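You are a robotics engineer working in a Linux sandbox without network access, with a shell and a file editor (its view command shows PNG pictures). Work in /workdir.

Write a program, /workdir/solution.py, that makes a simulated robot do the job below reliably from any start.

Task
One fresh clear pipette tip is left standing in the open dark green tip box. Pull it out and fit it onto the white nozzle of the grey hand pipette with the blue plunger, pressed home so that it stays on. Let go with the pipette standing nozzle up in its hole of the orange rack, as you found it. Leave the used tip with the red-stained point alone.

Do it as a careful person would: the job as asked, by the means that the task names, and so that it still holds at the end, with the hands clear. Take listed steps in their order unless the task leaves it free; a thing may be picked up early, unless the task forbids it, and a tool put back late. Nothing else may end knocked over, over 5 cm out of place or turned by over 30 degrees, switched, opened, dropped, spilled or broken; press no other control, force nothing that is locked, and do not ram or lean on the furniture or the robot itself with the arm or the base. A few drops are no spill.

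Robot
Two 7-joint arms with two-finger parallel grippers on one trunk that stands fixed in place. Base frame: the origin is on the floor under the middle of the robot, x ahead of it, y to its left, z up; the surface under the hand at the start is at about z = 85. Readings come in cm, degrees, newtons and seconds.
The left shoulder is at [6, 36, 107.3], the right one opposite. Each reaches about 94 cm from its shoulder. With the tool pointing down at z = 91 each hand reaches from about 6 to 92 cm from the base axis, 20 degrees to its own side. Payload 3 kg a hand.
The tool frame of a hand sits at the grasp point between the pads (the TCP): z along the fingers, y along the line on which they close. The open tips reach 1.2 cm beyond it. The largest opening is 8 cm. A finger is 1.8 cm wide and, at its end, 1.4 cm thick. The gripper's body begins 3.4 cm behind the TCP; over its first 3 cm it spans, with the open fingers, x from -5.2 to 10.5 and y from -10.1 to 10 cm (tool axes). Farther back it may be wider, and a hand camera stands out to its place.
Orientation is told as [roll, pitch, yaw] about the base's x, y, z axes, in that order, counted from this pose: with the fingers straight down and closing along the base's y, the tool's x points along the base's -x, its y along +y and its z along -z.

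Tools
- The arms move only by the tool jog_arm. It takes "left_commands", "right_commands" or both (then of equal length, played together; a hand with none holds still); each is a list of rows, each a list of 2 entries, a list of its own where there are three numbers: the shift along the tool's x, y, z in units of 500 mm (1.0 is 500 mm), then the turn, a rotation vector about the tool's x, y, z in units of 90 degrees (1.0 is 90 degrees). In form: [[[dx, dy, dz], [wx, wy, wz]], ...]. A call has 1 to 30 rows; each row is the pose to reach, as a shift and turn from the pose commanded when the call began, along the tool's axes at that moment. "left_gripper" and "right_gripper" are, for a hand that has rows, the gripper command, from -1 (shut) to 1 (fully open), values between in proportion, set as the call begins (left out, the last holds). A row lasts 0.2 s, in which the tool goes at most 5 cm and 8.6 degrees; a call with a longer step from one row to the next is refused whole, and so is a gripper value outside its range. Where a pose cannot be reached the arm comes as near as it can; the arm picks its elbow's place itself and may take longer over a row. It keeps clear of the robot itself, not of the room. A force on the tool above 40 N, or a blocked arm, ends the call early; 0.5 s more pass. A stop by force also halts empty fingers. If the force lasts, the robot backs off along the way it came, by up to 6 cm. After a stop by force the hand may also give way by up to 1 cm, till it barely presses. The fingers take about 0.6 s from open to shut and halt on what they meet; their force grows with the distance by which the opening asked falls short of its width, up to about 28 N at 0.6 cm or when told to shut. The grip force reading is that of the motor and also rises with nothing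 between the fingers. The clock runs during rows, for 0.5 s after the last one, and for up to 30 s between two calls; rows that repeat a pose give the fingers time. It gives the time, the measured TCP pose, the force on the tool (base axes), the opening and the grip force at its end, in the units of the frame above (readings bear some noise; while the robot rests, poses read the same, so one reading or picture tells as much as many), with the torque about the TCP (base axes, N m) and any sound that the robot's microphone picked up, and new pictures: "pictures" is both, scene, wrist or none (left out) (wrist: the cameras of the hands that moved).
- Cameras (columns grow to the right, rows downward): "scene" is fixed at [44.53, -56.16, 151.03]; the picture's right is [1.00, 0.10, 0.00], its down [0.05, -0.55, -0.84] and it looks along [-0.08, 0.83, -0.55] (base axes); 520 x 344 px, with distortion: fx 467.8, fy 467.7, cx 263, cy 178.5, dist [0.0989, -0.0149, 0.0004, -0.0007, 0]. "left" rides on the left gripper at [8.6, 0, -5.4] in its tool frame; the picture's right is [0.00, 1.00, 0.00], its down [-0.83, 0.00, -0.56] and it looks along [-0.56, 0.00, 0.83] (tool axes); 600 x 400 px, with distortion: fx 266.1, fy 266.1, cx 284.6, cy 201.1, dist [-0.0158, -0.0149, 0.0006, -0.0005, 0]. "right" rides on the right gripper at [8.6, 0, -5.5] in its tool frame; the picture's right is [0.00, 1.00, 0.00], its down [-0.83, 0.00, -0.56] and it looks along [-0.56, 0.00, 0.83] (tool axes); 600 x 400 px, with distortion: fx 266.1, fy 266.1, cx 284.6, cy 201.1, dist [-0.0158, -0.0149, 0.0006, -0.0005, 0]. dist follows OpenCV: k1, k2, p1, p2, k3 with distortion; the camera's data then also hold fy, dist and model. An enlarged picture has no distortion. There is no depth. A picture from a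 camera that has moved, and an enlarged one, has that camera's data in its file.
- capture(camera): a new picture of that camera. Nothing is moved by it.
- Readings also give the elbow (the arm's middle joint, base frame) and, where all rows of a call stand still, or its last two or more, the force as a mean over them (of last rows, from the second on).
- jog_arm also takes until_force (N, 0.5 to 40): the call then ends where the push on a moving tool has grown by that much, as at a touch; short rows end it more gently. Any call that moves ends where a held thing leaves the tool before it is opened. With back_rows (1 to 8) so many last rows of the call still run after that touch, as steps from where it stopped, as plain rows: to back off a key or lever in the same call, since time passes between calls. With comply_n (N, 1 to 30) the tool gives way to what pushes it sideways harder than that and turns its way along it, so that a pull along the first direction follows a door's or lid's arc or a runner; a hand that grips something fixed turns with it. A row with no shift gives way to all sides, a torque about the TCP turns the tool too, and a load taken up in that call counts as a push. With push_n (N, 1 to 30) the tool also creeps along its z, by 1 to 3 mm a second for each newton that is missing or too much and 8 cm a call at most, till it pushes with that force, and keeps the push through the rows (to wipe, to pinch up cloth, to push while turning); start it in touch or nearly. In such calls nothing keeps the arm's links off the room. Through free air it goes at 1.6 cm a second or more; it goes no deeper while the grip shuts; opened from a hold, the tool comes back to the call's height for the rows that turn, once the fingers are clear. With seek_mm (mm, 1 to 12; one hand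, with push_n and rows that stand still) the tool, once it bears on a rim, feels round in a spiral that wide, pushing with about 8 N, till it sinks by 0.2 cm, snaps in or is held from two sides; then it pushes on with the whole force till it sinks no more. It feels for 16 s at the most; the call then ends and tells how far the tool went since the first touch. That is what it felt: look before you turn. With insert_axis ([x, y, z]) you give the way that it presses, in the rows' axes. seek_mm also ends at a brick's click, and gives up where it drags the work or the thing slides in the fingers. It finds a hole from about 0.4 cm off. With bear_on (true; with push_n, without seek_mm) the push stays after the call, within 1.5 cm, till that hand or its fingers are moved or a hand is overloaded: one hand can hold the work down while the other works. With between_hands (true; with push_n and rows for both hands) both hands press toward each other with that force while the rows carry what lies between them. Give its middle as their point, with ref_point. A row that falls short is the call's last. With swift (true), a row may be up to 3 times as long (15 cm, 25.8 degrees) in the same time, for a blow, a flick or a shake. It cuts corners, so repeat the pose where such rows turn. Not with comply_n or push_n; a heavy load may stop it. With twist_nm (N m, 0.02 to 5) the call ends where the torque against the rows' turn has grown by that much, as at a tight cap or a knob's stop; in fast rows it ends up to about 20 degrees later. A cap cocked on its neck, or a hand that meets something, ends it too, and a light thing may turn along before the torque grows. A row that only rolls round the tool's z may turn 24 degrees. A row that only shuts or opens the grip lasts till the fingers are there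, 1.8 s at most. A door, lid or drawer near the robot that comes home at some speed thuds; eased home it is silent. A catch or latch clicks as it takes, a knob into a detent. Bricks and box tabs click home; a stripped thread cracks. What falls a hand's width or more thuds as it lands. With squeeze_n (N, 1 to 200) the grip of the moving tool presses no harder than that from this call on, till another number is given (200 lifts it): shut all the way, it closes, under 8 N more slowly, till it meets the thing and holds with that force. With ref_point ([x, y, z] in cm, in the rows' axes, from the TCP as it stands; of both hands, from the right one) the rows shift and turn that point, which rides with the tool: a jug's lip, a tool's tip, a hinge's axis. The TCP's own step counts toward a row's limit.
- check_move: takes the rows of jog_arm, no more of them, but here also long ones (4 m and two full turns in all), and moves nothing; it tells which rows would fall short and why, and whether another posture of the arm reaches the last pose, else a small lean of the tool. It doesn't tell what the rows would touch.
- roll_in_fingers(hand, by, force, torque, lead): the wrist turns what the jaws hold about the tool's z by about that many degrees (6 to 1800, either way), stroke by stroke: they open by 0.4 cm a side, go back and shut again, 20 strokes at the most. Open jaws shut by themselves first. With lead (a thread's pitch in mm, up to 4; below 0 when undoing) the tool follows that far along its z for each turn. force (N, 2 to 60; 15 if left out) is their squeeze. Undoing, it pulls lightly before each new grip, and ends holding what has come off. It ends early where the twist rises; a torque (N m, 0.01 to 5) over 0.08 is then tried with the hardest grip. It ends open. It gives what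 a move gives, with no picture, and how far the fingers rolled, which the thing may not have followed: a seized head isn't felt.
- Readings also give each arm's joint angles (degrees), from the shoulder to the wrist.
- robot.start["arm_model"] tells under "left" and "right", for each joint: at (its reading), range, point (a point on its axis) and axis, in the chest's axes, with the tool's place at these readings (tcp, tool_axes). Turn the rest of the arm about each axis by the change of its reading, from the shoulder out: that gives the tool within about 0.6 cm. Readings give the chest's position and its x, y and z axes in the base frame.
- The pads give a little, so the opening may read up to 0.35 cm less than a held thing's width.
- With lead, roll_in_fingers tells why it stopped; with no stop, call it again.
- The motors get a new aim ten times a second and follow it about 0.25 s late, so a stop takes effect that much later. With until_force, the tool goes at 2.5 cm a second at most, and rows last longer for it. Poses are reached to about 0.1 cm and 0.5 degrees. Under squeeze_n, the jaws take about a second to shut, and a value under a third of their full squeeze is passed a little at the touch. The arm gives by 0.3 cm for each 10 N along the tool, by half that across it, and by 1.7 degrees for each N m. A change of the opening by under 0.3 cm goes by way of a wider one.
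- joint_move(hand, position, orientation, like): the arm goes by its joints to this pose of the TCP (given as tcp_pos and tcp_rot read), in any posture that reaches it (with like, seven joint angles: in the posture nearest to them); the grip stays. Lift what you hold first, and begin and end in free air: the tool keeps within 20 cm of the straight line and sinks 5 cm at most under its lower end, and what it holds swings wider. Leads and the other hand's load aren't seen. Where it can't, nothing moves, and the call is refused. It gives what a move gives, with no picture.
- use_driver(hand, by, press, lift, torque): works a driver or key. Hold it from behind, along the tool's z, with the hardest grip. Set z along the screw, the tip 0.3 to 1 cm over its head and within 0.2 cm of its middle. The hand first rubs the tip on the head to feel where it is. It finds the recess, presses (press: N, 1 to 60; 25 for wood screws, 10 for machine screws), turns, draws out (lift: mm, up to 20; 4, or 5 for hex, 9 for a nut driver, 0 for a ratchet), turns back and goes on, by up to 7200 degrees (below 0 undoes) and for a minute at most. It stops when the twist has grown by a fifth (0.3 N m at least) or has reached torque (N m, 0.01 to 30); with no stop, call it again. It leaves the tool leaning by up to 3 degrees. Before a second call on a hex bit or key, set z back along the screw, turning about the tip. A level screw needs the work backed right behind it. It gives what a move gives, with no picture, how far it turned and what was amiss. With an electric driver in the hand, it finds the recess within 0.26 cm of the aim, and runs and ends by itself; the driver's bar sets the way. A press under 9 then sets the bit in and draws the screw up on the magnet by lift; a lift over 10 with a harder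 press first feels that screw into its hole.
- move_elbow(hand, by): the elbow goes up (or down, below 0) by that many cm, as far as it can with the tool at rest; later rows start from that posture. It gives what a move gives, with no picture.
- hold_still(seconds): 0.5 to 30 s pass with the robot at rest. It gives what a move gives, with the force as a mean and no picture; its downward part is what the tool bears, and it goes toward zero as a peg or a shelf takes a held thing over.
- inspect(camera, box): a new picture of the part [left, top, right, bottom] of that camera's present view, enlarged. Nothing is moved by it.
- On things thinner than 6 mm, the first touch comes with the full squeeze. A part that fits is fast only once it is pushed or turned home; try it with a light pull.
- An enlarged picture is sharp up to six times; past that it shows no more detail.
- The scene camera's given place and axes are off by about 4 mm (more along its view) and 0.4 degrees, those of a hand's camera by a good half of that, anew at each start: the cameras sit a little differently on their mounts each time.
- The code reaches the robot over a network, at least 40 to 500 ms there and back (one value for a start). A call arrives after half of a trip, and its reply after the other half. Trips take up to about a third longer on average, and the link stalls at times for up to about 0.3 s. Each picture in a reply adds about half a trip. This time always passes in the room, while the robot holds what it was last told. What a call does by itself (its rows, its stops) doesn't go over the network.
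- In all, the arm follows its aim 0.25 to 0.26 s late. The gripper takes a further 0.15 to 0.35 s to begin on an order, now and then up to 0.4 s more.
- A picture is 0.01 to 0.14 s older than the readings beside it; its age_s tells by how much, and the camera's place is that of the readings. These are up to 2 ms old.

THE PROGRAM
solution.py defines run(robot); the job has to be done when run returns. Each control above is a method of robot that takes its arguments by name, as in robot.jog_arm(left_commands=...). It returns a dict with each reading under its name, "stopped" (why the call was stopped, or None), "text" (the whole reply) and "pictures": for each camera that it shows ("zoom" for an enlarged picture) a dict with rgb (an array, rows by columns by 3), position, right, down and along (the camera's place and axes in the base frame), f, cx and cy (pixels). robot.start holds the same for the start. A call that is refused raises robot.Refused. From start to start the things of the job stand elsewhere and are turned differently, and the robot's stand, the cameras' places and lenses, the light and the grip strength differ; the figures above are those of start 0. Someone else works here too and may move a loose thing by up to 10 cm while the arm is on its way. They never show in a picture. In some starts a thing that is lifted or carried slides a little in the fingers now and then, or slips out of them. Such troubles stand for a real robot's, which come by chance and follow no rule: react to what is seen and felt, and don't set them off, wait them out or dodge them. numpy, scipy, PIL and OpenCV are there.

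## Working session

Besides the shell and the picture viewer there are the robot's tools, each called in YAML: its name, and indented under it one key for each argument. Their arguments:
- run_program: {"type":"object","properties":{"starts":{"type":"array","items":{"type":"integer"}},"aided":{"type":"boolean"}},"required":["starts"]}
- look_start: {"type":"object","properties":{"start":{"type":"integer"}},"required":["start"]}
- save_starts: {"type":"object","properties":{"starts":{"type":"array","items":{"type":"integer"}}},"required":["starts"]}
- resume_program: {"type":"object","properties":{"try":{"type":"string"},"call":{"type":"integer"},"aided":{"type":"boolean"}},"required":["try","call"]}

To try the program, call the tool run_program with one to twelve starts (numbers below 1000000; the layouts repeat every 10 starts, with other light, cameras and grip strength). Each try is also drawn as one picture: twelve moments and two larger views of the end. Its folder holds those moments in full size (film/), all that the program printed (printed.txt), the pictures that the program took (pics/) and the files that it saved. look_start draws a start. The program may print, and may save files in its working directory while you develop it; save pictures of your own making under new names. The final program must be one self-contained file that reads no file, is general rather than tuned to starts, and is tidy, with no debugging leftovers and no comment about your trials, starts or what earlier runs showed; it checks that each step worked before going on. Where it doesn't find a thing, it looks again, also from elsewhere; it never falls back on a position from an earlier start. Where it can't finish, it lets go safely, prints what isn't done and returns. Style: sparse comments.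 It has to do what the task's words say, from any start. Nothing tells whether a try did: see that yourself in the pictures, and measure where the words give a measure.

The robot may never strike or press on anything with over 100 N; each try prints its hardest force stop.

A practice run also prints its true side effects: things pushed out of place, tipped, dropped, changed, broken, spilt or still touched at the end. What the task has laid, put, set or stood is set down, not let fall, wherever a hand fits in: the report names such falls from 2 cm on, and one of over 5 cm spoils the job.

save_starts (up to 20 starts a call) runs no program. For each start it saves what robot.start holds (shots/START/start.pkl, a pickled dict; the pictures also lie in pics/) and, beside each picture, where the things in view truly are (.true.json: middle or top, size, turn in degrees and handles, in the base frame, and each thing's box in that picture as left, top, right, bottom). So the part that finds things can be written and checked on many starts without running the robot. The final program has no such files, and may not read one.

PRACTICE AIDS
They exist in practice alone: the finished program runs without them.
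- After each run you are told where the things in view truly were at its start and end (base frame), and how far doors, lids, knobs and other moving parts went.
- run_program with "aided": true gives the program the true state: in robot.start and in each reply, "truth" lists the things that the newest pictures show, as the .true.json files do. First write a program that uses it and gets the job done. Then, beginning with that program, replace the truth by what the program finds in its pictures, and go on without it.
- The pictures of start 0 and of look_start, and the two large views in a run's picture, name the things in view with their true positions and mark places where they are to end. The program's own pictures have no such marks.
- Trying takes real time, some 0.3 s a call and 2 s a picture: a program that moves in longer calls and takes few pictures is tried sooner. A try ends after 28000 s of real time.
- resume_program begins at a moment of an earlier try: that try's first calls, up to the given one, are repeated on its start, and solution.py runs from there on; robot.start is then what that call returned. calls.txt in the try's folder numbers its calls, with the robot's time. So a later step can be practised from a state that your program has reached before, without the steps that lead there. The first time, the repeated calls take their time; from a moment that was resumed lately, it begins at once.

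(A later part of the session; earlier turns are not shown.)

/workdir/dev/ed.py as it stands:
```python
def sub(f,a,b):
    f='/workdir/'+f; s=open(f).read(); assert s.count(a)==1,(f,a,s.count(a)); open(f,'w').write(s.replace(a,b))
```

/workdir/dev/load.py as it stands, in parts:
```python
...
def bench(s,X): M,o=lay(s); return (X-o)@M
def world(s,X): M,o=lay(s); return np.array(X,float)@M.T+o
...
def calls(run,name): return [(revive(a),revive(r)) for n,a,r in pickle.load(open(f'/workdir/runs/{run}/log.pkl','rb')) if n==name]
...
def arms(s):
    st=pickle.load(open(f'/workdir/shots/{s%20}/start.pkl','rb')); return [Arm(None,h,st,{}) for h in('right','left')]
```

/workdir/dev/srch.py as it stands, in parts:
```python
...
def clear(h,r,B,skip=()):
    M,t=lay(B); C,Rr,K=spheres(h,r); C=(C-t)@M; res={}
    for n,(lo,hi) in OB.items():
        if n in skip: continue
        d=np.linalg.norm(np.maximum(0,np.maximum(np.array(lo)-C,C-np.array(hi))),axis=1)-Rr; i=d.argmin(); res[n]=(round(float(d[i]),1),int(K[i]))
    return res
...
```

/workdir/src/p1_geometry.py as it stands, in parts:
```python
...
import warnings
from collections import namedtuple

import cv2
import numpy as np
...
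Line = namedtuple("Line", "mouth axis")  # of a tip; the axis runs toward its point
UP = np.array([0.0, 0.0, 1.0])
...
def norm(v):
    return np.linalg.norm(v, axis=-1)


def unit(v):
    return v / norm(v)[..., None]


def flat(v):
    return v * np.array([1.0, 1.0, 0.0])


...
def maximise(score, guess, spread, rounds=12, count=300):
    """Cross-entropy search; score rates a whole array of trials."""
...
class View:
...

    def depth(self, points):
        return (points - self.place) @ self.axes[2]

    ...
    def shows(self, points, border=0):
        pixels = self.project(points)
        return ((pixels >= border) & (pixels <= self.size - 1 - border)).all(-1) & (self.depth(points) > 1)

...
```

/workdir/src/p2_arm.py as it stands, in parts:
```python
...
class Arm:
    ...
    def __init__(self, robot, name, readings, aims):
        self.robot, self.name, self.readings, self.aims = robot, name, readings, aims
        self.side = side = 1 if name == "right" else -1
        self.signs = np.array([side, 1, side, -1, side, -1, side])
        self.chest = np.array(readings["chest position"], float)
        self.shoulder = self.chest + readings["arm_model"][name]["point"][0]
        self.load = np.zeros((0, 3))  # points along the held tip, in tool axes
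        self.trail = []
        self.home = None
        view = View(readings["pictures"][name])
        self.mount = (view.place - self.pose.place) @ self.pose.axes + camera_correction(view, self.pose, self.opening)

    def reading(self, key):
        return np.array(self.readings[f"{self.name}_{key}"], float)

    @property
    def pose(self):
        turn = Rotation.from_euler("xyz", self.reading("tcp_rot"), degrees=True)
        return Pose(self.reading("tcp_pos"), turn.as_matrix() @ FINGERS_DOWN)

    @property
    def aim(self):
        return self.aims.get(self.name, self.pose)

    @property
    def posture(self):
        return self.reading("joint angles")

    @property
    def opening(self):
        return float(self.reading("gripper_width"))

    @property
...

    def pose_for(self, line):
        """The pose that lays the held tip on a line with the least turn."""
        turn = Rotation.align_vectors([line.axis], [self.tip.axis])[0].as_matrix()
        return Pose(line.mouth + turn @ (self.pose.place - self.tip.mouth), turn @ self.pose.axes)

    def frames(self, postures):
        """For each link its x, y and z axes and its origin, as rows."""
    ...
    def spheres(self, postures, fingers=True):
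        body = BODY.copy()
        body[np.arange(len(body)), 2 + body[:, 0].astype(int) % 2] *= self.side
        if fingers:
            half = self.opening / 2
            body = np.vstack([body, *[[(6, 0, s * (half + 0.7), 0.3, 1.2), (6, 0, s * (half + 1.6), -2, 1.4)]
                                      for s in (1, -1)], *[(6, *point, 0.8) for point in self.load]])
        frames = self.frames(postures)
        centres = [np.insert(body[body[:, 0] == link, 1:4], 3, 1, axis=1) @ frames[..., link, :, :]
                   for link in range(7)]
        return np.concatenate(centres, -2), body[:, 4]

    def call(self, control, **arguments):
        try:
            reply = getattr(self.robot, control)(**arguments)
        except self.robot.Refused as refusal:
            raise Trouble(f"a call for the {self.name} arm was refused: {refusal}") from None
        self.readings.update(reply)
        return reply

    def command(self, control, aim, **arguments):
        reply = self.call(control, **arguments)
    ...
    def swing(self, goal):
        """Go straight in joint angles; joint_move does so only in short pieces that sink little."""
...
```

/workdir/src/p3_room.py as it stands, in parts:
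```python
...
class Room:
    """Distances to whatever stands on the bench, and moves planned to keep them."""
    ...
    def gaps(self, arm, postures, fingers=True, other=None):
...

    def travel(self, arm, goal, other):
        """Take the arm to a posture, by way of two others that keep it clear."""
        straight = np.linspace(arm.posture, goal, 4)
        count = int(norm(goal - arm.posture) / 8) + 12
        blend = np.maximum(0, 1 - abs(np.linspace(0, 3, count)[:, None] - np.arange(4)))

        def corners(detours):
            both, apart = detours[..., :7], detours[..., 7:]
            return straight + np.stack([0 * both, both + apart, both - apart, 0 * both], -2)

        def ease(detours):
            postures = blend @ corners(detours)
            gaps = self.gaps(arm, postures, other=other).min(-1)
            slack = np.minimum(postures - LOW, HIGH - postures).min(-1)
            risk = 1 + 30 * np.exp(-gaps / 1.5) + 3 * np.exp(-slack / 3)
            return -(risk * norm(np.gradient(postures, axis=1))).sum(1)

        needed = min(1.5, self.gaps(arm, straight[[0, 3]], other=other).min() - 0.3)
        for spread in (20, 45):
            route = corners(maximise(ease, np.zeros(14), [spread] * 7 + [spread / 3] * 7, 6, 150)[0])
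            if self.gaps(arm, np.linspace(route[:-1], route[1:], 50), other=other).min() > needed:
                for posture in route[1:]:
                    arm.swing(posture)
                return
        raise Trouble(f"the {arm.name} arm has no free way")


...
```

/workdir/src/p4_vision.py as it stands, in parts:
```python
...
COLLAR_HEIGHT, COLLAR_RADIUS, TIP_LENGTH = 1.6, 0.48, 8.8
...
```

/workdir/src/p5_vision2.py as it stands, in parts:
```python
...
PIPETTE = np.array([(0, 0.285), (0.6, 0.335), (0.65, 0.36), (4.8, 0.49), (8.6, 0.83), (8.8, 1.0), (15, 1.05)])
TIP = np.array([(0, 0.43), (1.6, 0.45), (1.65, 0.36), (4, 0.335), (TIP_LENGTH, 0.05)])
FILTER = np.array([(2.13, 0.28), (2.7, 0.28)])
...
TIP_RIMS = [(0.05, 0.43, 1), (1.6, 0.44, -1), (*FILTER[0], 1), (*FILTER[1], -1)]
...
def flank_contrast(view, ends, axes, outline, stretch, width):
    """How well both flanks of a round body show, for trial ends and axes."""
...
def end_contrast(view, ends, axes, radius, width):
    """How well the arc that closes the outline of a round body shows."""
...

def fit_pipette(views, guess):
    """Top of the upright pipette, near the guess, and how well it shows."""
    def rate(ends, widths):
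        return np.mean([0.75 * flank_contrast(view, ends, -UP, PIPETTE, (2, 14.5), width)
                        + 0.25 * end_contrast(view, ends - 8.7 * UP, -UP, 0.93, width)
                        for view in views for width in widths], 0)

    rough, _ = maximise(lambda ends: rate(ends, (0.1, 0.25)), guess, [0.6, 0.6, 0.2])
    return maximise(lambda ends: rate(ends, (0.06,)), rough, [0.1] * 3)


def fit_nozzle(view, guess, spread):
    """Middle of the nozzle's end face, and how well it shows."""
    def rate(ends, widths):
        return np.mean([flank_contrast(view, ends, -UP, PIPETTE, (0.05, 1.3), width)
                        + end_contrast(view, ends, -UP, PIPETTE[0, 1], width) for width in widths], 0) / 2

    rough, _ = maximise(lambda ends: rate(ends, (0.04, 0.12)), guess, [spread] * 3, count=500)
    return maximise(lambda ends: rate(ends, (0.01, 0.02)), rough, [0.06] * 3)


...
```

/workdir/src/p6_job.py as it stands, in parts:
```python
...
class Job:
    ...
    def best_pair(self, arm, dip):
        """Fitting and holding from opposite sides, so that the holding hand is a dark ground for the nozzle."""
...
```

View /workdir/dev/t.png

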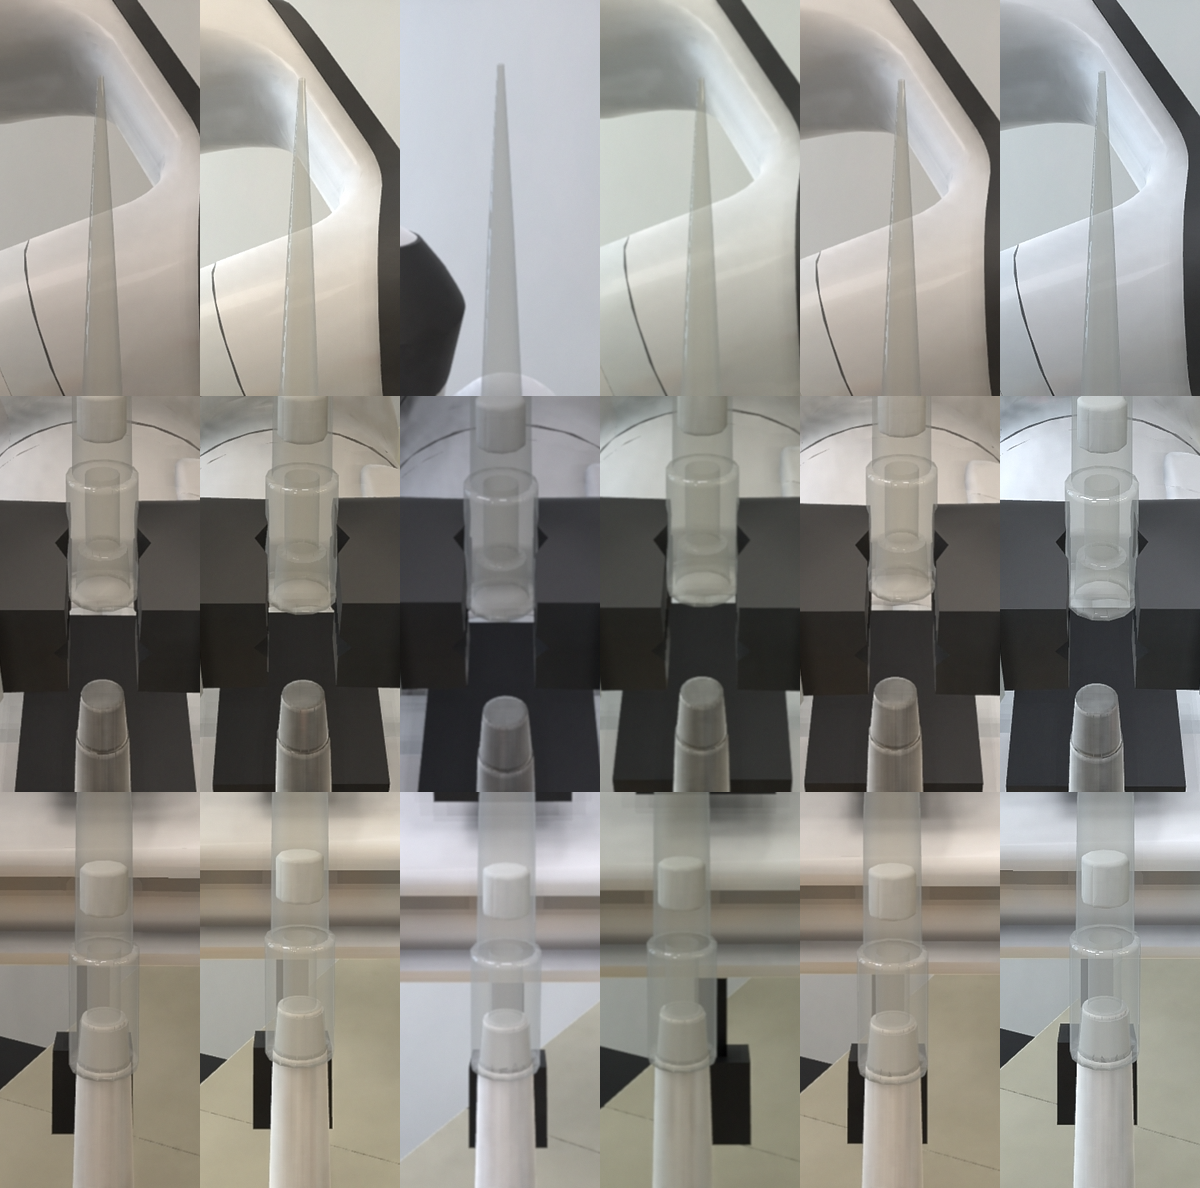

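```bash
cd /workdir; cp -r src dev/src_021; python - <<'E'
exec(open('/workdir/dev/ed.py').read())
f='src/p5_vision2.py'
s=open(f).read()
s=s[:s.index('def fit_nozzle')]+'''def fit_nozzle(views, guess):
    """Middle of the nozzle's end face, and how well it shows."""
    def rate(ends, widths):
        return np.mean([flank_contrast(view, ends, -UP, PIPETTE, (0.05, 1.0), width)
                        + end_contrast(view, ends, -UP, PIPETTE[0, 1], width)
                        for view in views for width in widths], 0) / 2

    return refine(rate, guess, [0.3] * 3, (0.04, 0.12), (0.02, 0.03))


def fit_held_tip(closes, cones, guess):
    """Line of the tip between the pads, and how well it shows; all in tool axes."""
    across = np.array([0.0, 1.0, 0.0])
    ways = np.array([guess.axis, np.cross(across, guess.axis), across])
    spread = np.array([0.3, 0.3, 0.03, 0.12, 0.015])

    def lines(trials):
        return Line(guess.mouth + trials[..., :3] @ ways, unit(guess.axis + trials[..., 3:] @ ways[1:]))

    def marks(close, cone, ends, axes, width):
        rims = [end_contrast(close, ends + along * axes, side * axes, radius, width)
                for along, radius, side in TIP_RIMS]
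        return rims + [flank_contrast(close, ends, axes, TIP, (0.1, 1.55), width),
                       flank_contrast(close, ends, axes, FILTER, FILTER[:, 0], width),
                       3 * flank_contrast(cone, ends, axes, TIP, (4.5, TIP_LENGTH), width),
                       end_contrast(cone, ends + TIP_LENGTH * axes, -axes, 0.03, width + 0.01)]

    def rate(trials, widths):
        # An edge of the background does not stay in its place from one view to the next.
        seen = np.min([[marks(*pair, *lines(trials), width) for width in widths] for pair in zip(closes, cones)], 0)
        return seen.mean((0, 1)) - 0.005 * np.square(trials / spread).sum(1)

    best, quality = refine(rate, np.zeros(5), spread, (0.03, 0.07), (0.02,), tries=5)
    return lines(best), quality


def tip_shows(view, mouth):
    """Whether the cone of a tip stands about upright over this mouth."""
    side = unit(np.cross(UP, mouth - view.place))

    def rate(trials):
        return flank_contrast(view, mouth + trials[:, :2] @ [side, UP], unit(UP + trials[:, 2:] * side),
                              TIP, (2, 7.5), 0.035)

    return maximise(rate, np.zeros(3), [0.3, 0.2, 0.03], count=500)[1]

'''
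s=s.replace('''    rough, _ = maximise(lambda ends: rate(ends, (0.1, 0.25)), guess, [0.6, 0.6, 0.2])
    return maximise(lambda ends: rate(ends, (0.06,)), rough, [0.1] * 3)
''','''    return refine(rate, guess, [0.6, 0.6, 0.25], (0.1, 0.25), (0.06,))
''')
s=s.replace('''def fit_pipette''','''def refine(rate, guess, spread, wide, narrow, tries=2):
    """Best of several searches, each first with wide edges and then with narrow ones."""
    roughs = [maximise(lambda trials: rate(trials, wide), guess, spread, 8)[0] for _ in range(tries)]
    return max((maximise(lambda trials: rate(trials, narrow), rough, np.divide(spread, 4)) for rough in roughs),
               key=lambda found: found[1])


def fit_pipette''')
open(f,'w').write(s)

sub('src/p1_geometry.py','''    def depth(self, points):''','''    def in_tool_axes(self, pose):
        view = copy(self)
        view.place, view.axes = (self.place - pose.place) @ pose.axes, self.axes @ pose.axes
        return view

    def depth(self, points):''')
sub('src/p1_geometry.py','from collections import namedtuple\n','from collections import namedtuple\nfrom copy import copy\n')

f='src/p2_arm.py'
s=open(f).read()
a=s.index('    @property\n    def tip(self)'); b=s.index('    def pose_for')
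s=s[:a]+'''    @property
    def tip(self):
        place, axes = self.pose
        return Line(place + axes @ self.load.mouth, axes @ self.load.axis)

    @property
    def has_tip(self):
        return self.load is not None and 0.3 < self.opening < 1.2

'''+s[b:]
s=s.replace('self.load = np.zeros((0, 3))  # points along the held tip, in tool axes','self.load = None  # the held tip, in tool axes')
s=s.replace('''            body = np.vstack([body, *[[(6, 0, s * (half + 0.7), 0.3, 1.2), (6, 0, s * (half + 1.6), -2, 1.4)]
                                      for s in (1, -1)], *[(6, *point, 0.8) for point in self.load]])
''','''            body = np.vstack([body, *[[(6, 0, s * (half + 0.7), 0.3, 1.2), (6, 0, s * (half + 1.6), -2, 1.4)]
                                      for s in (1, -1)]])
            if self.load:
                points = np.linspace(self.load.mouth, self.load.mouth + TIP_LENGTH * self.load.axis, 6)
                body = np.vstack([body, [(6, *point, 0.8) for point in points]])
''')
s=s.replace('''        self.readings.update(reply)
        return reply
''','''        self.readings.update(reply)
        self.heard.update(word for word in ("snap", "pop", "thud") if word in reply["text"].partition("heard")[2])
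        return reply
''').replace("        self.home = None\n","        self.home = self.posture\n        self.heard = set()\n")
open(f,'w').write(s)

f='src/p3_room.py'
s=open(f).read()
s=s.replace('''    def travel(self, arm, goal, other):
        """Take the arm to a posture, by way of two others that keep it clear."""
''','''    def clutter(self, places):
        """From 0 over open bench to 1 over a tall thing."""
        cells = np.moveaxis((flat(places - self.corner) + 10 * UP) / self.CELL, -1, 0)
        return 1 - ndimage.map_coordinates(self.distance, cells, order=1, mode="nearest") / 10

    def route(self, arm, goal, other):
        """Two postures that lead the arm clear to the goal, and the goal."""
''')
s=s.replace('''            return -(risk''','''            if arm.load:
                places = arm.frames(postures)[..., 6, 3, :]
                risk += 8 * self.clutter(places) + np.square((places[..., 2] - self.corner[2]) / 25)
            return -(risk''')
s=s.replace('''                for posture in route[1:]:
                    arm.swing(posture)
                return
''','''                return route[1:]
''')
open(f,'w').write(s)
E
cat > dev/t_h.py <<'E'
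exec(open('/workdir/dev/load.py').read())
import re
for run in ('021_start11','021_start22'):
    s=int(run.split('start')[1]); room=Room(*calls(run,'room__init__')[-1][0][1:]); R,L=arms(s)
    lines=open(f'/workdir/runs/{run}/notes.txt').read().split('\n')
    q0=[eval(re.search(r'w [\d.]+ (\[.*?\])',l).group(1)) for l in lines if re.search(r'right .* w 0\.8',l)][2]
    R.readings['right_joint angles']=q0; R.readings['right_gripper_width']=.9; R.readings['left_joint angles']=[23,-61,-7,135,-6,86,0]; R.load=Line(np.array([-.1,0,.25]),np.array([.9,0,.42]))
    goal=[a[2] for a,_ in calls(run,'roomtravel')][-2]
    for k in range(2):
        r=np.vstack([q0,room.route(R,goal,L)]); Q=np.vstack([np.linspace(a,b,4)[1:] for a,b in zip(r[:-1],r[1:])])
        print(bench(s,R.frames(Q)[:,6,3]).round().astype(int).tolist(),room.gaps(R,Q,other=L).min())
    job=Job.__new__(Job); job.arms=[R,L]; job.room=room; job.nozzle=world(s,[46,-1.6,105.9])
    for dip in (-5,10,25,40,50):
        c,f,h=job.best_pair(R,dip); print(dip,round(c,1),f and f.postures[0].round(),h and h.postures[0].round())
E
python dev/t_h.py
```

```text
[[61, 20, 115], [60, 16, 123], [57, 11, 131], [58, 4, 124], [58, -4, 120], [56, -12, 118], [53, -9, 118], [50, -7, 118], [48, -6, 118]] 5.143994265514525
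[[75, 1, 112], [80, -25, 118], [74, -50, 125], [71, -52, 113], [65, -52, 104], [60, -51, 98], [60, -33, 104], [56, -17, 111], [48, -6, 118]] 5.783232608837934
-5 7.2 [ -3.  38.  31.  92.  42. 115.  49.] [ -56.  -19.  105.  140. -140.   31. -186.]
10 8.4 [ -1.  18.  17. 127.  85. 100.  37.] [  27.    4.   12.  143.  143.   41. -160.]
25 12.1 [  45.   13.   17.  145. -124.  107.  -23.] [  44.   50.  -21.   72.   44.  127. -157.]
40 1025.5 [  54.   26.    9.  135. -118.  127.  -24.] [  44.   50.  -21.   72.   44.  127. -157.]
50 3098.2 [  60.   30.   -1.  138. -127.  133.  -15.] [  44.   50.  -21.   72.   44.  127. -157.]
[[61, 19, 113], [59, 13, 117], [56, 7, 120], [43, 12, 121], [28, 13, 120], [14, 11, 118], [25, 8, 117], [36, 3, 117], [48, -5, 118]] 3.9778006703740827
[[62, 19, 117], [60, 13, 125], [56, 8, 131], [42, 11, 127], [28, 11, 123], [15, 8, 119], [25, 6, 118], [36, 2, 118], [48, -5, 118]] 6.904359872126648
-5 4.1 [-16.  22.   6. 111.  82.  88.  47.] [  18.   67.   40.   59.   47.   38. -103.]
10 5.1 [-21.  24.  11. 116.  96.  93.  39.] [ 21.  72.  38.  47.  41.  51. -99.]
25 8.1 [-32.  31.  22. 118. 102.  99.  32.] [  21.   72.   38.   47.   41.   51. -100.]
40 2028.6 [-28.  42.  20. 110. 102. 114.  35.] [  20.   69.   38.   54.   45.   45. -101.]
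50 3130.6 [  1.  49. -11. 102. 123. 142.  50.] [  16.   65.   44.   65.   50.   26. -105.]
```

```bash
cd /workdir; python - <<'E'
exec(open('/workdir/dev/ed.py').read())
sub('src/p3_room.py','''            if arm.load:
                places = arm.frames(postures)[..., 6, 3, :]
                risk += 8 * self.clutter(places) + np.square((places[..., 2] - self.corner[2]) / 25)
            return -(risk * norm(np.gradient(postures, axis=1))).sum(1)
''','''            cost = risk * norm(np.gradient(postures, axis=1))
            if arm.load:  # carry the tip by a short way over open bench
                places = arm.frames(postures)[..., 6, 3, :]
                cost += 8 * norm(np.gradient(places, axis=1))
                cost *= 1 + 1.5 * self.clutter(places)
            return -cost.sum(1)
''')
sub('src/p3_room.py',"[spread / 3] * 7, 6, 150)","[spread / 3] * 7, 10, 200)")
E
sed -i 's/for dip in (-5,10,25,40,50)/for dip in ()/; s/range(2):/range(3):/' dev/t_h.py; time python dev/t_h.py; cat src/p6_job.py | head -30; sed -n '/def route/,/no free way/p' src/p3_room.py
```

```text
[[62, 22, 108], [63, 20, 110], [63, 19, 111], [61, 11, 113], [59, 4, 116], [55, -3, 120], [52, -3, 119], [50, -4, 118], [48, -6, 118]] 3.3015025047739845
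[[61, 19, 112], [61, 14, 116], [59, 9, 120], [58, 4, 120], [57, 0, 120], [55, -4, 120], [52, -3, 118], [49, -4, 118], [48, -6, 118]] 4.530080410521872
[[62, 20, 111], [61, 17, 114], [60, 14, 117], [60, 10, 117], [59, 7, 118], [58, 2, 121], [54, 0, 120], [51, -3, 119], [48, -6, 118]] 4.32549016654143
[[63, 20, 110], [63, 18, 112], [63, 15, 114], [60, 11, 114], [58, 7, 116], [57, 1, 118], [53, -1, 117], [50, -3, 117], [48, -5, 118]] 4.416503966231096
[[62, 20, 111], [63, 17, 114], [63, 14, 116], [60, 10, 115], [58, 5, 116], [57, 0, 117], [54, -1, 117], [50, -3, 117], [48, -5, 118]] 4.826557103055253
[[63, 21, 109], [64, 19, 111], [64, 16, 112], [61, 15, 114], [58, 12, 117], [55, 10, 121], [52, 5, 119], [50, 0, 118], [48, -5, 118]] 4.603581351105502
HOLD_DEPTH, HOLD_DIP, LIFT = 10.2, 20, 0.5
Step = namedtuple("Step", "arm poses postures")


def way(place, dip, camera, stops):
    """Poses by azimuth, from a working place outward; a stop is (back, up, added dip)."""
    return lambda azimuth: [Pose(place - back * heading(azimuth) + up * UP, tool_axes(azimuth, dip + more, camera))
                            for back, up, more in stops]


def ring(pose):
    """The pose, and five round it in the plane of the camera's picture."""
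    plane = np.array([[0, 1, 0], [0.83, 0, 0.56]]) @ np.swapaxes(pose.axes, -1, -2)
    return [pose] + [Pose(pose.place + radius * heading(angle)[:2] @ plane, pose.axes)
                     for angle, radius in ((0, 6.5), (65, 4.5), (150, 6), (210, 4), (295, 5))]


class Job:
    def __init__(self, robot):
        readings, aims = dict(robot.start), {}
        self.arms = [Arm(robot, name, readings, aims) for name in ("right", "left")]
        self.room = self.taking = self.fitting = self.holding = None

    def other(self, arm):
        return self.arms[arm is self.arms[0]]

    def travel(self, step):
        self.room.travel(step.arm, step.postures[-1], self.other(step.arm))

    def scan(self, arm, pose):
    def route(self, arm, goal, other):
        """Two postures that lead the arm clear to the goal, and the goal."""
        straight = np.linspace(arm.posture, goal, 4)
        count = int(norm(goal - arm.posture) / 8) + 12
        blend = np.maximum(0, 1 - abs(np.linspace(0, 3, count)[:, None] - np.arange(4)))

        def corners(detours):
            both, apart = detours[..., :7], detours[..., 7:]
            return straight + np.stack([0 * both, both + apart, both - apart, 0 * both], -2)

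        def ease(detours):
            postures = blend @ corners(detours)
            gaps = self.gaps(arm, postures, other=other).min(-1)
            slack = np.minimum(postures - LOW, HIGH - postures).min(-1)
            risk = 1 + 30 * np.exp(-gaps / 1.5) + 3 * np.exp(-slack / 3)
            cost = risk * norm(np.gradient(postures, axis=1))
            if arm.load:  # carry the tip by a short way over open bench
                places = arm.frames(postures)[..., 6, 3, :]
                cost += 8 * norm(np.gradient(places, axis=1))
                cost *= 1 + 1.5 * self.clutter(places)
            return -cost.sum(1)

        needed = min(1.5, self.gaps(arm, straight[[0, 3]], other=other).min() - 0.3)
        for spread in (20, 45):
            route = corners(maximise(ease, np.zeros(14), [spread] * 7 + [spread / 3] * 7, 10, 200)[0])
            if self.gaps(arm, np.linspace(route[:-1], route[1:], 50), other=other).min() > needed:
                return route[1:]
        raise Trouble(f"the {arm.name} arm has no free way")
real	0m11.131s
user	0m10.097s
sys	0m1.006s
```

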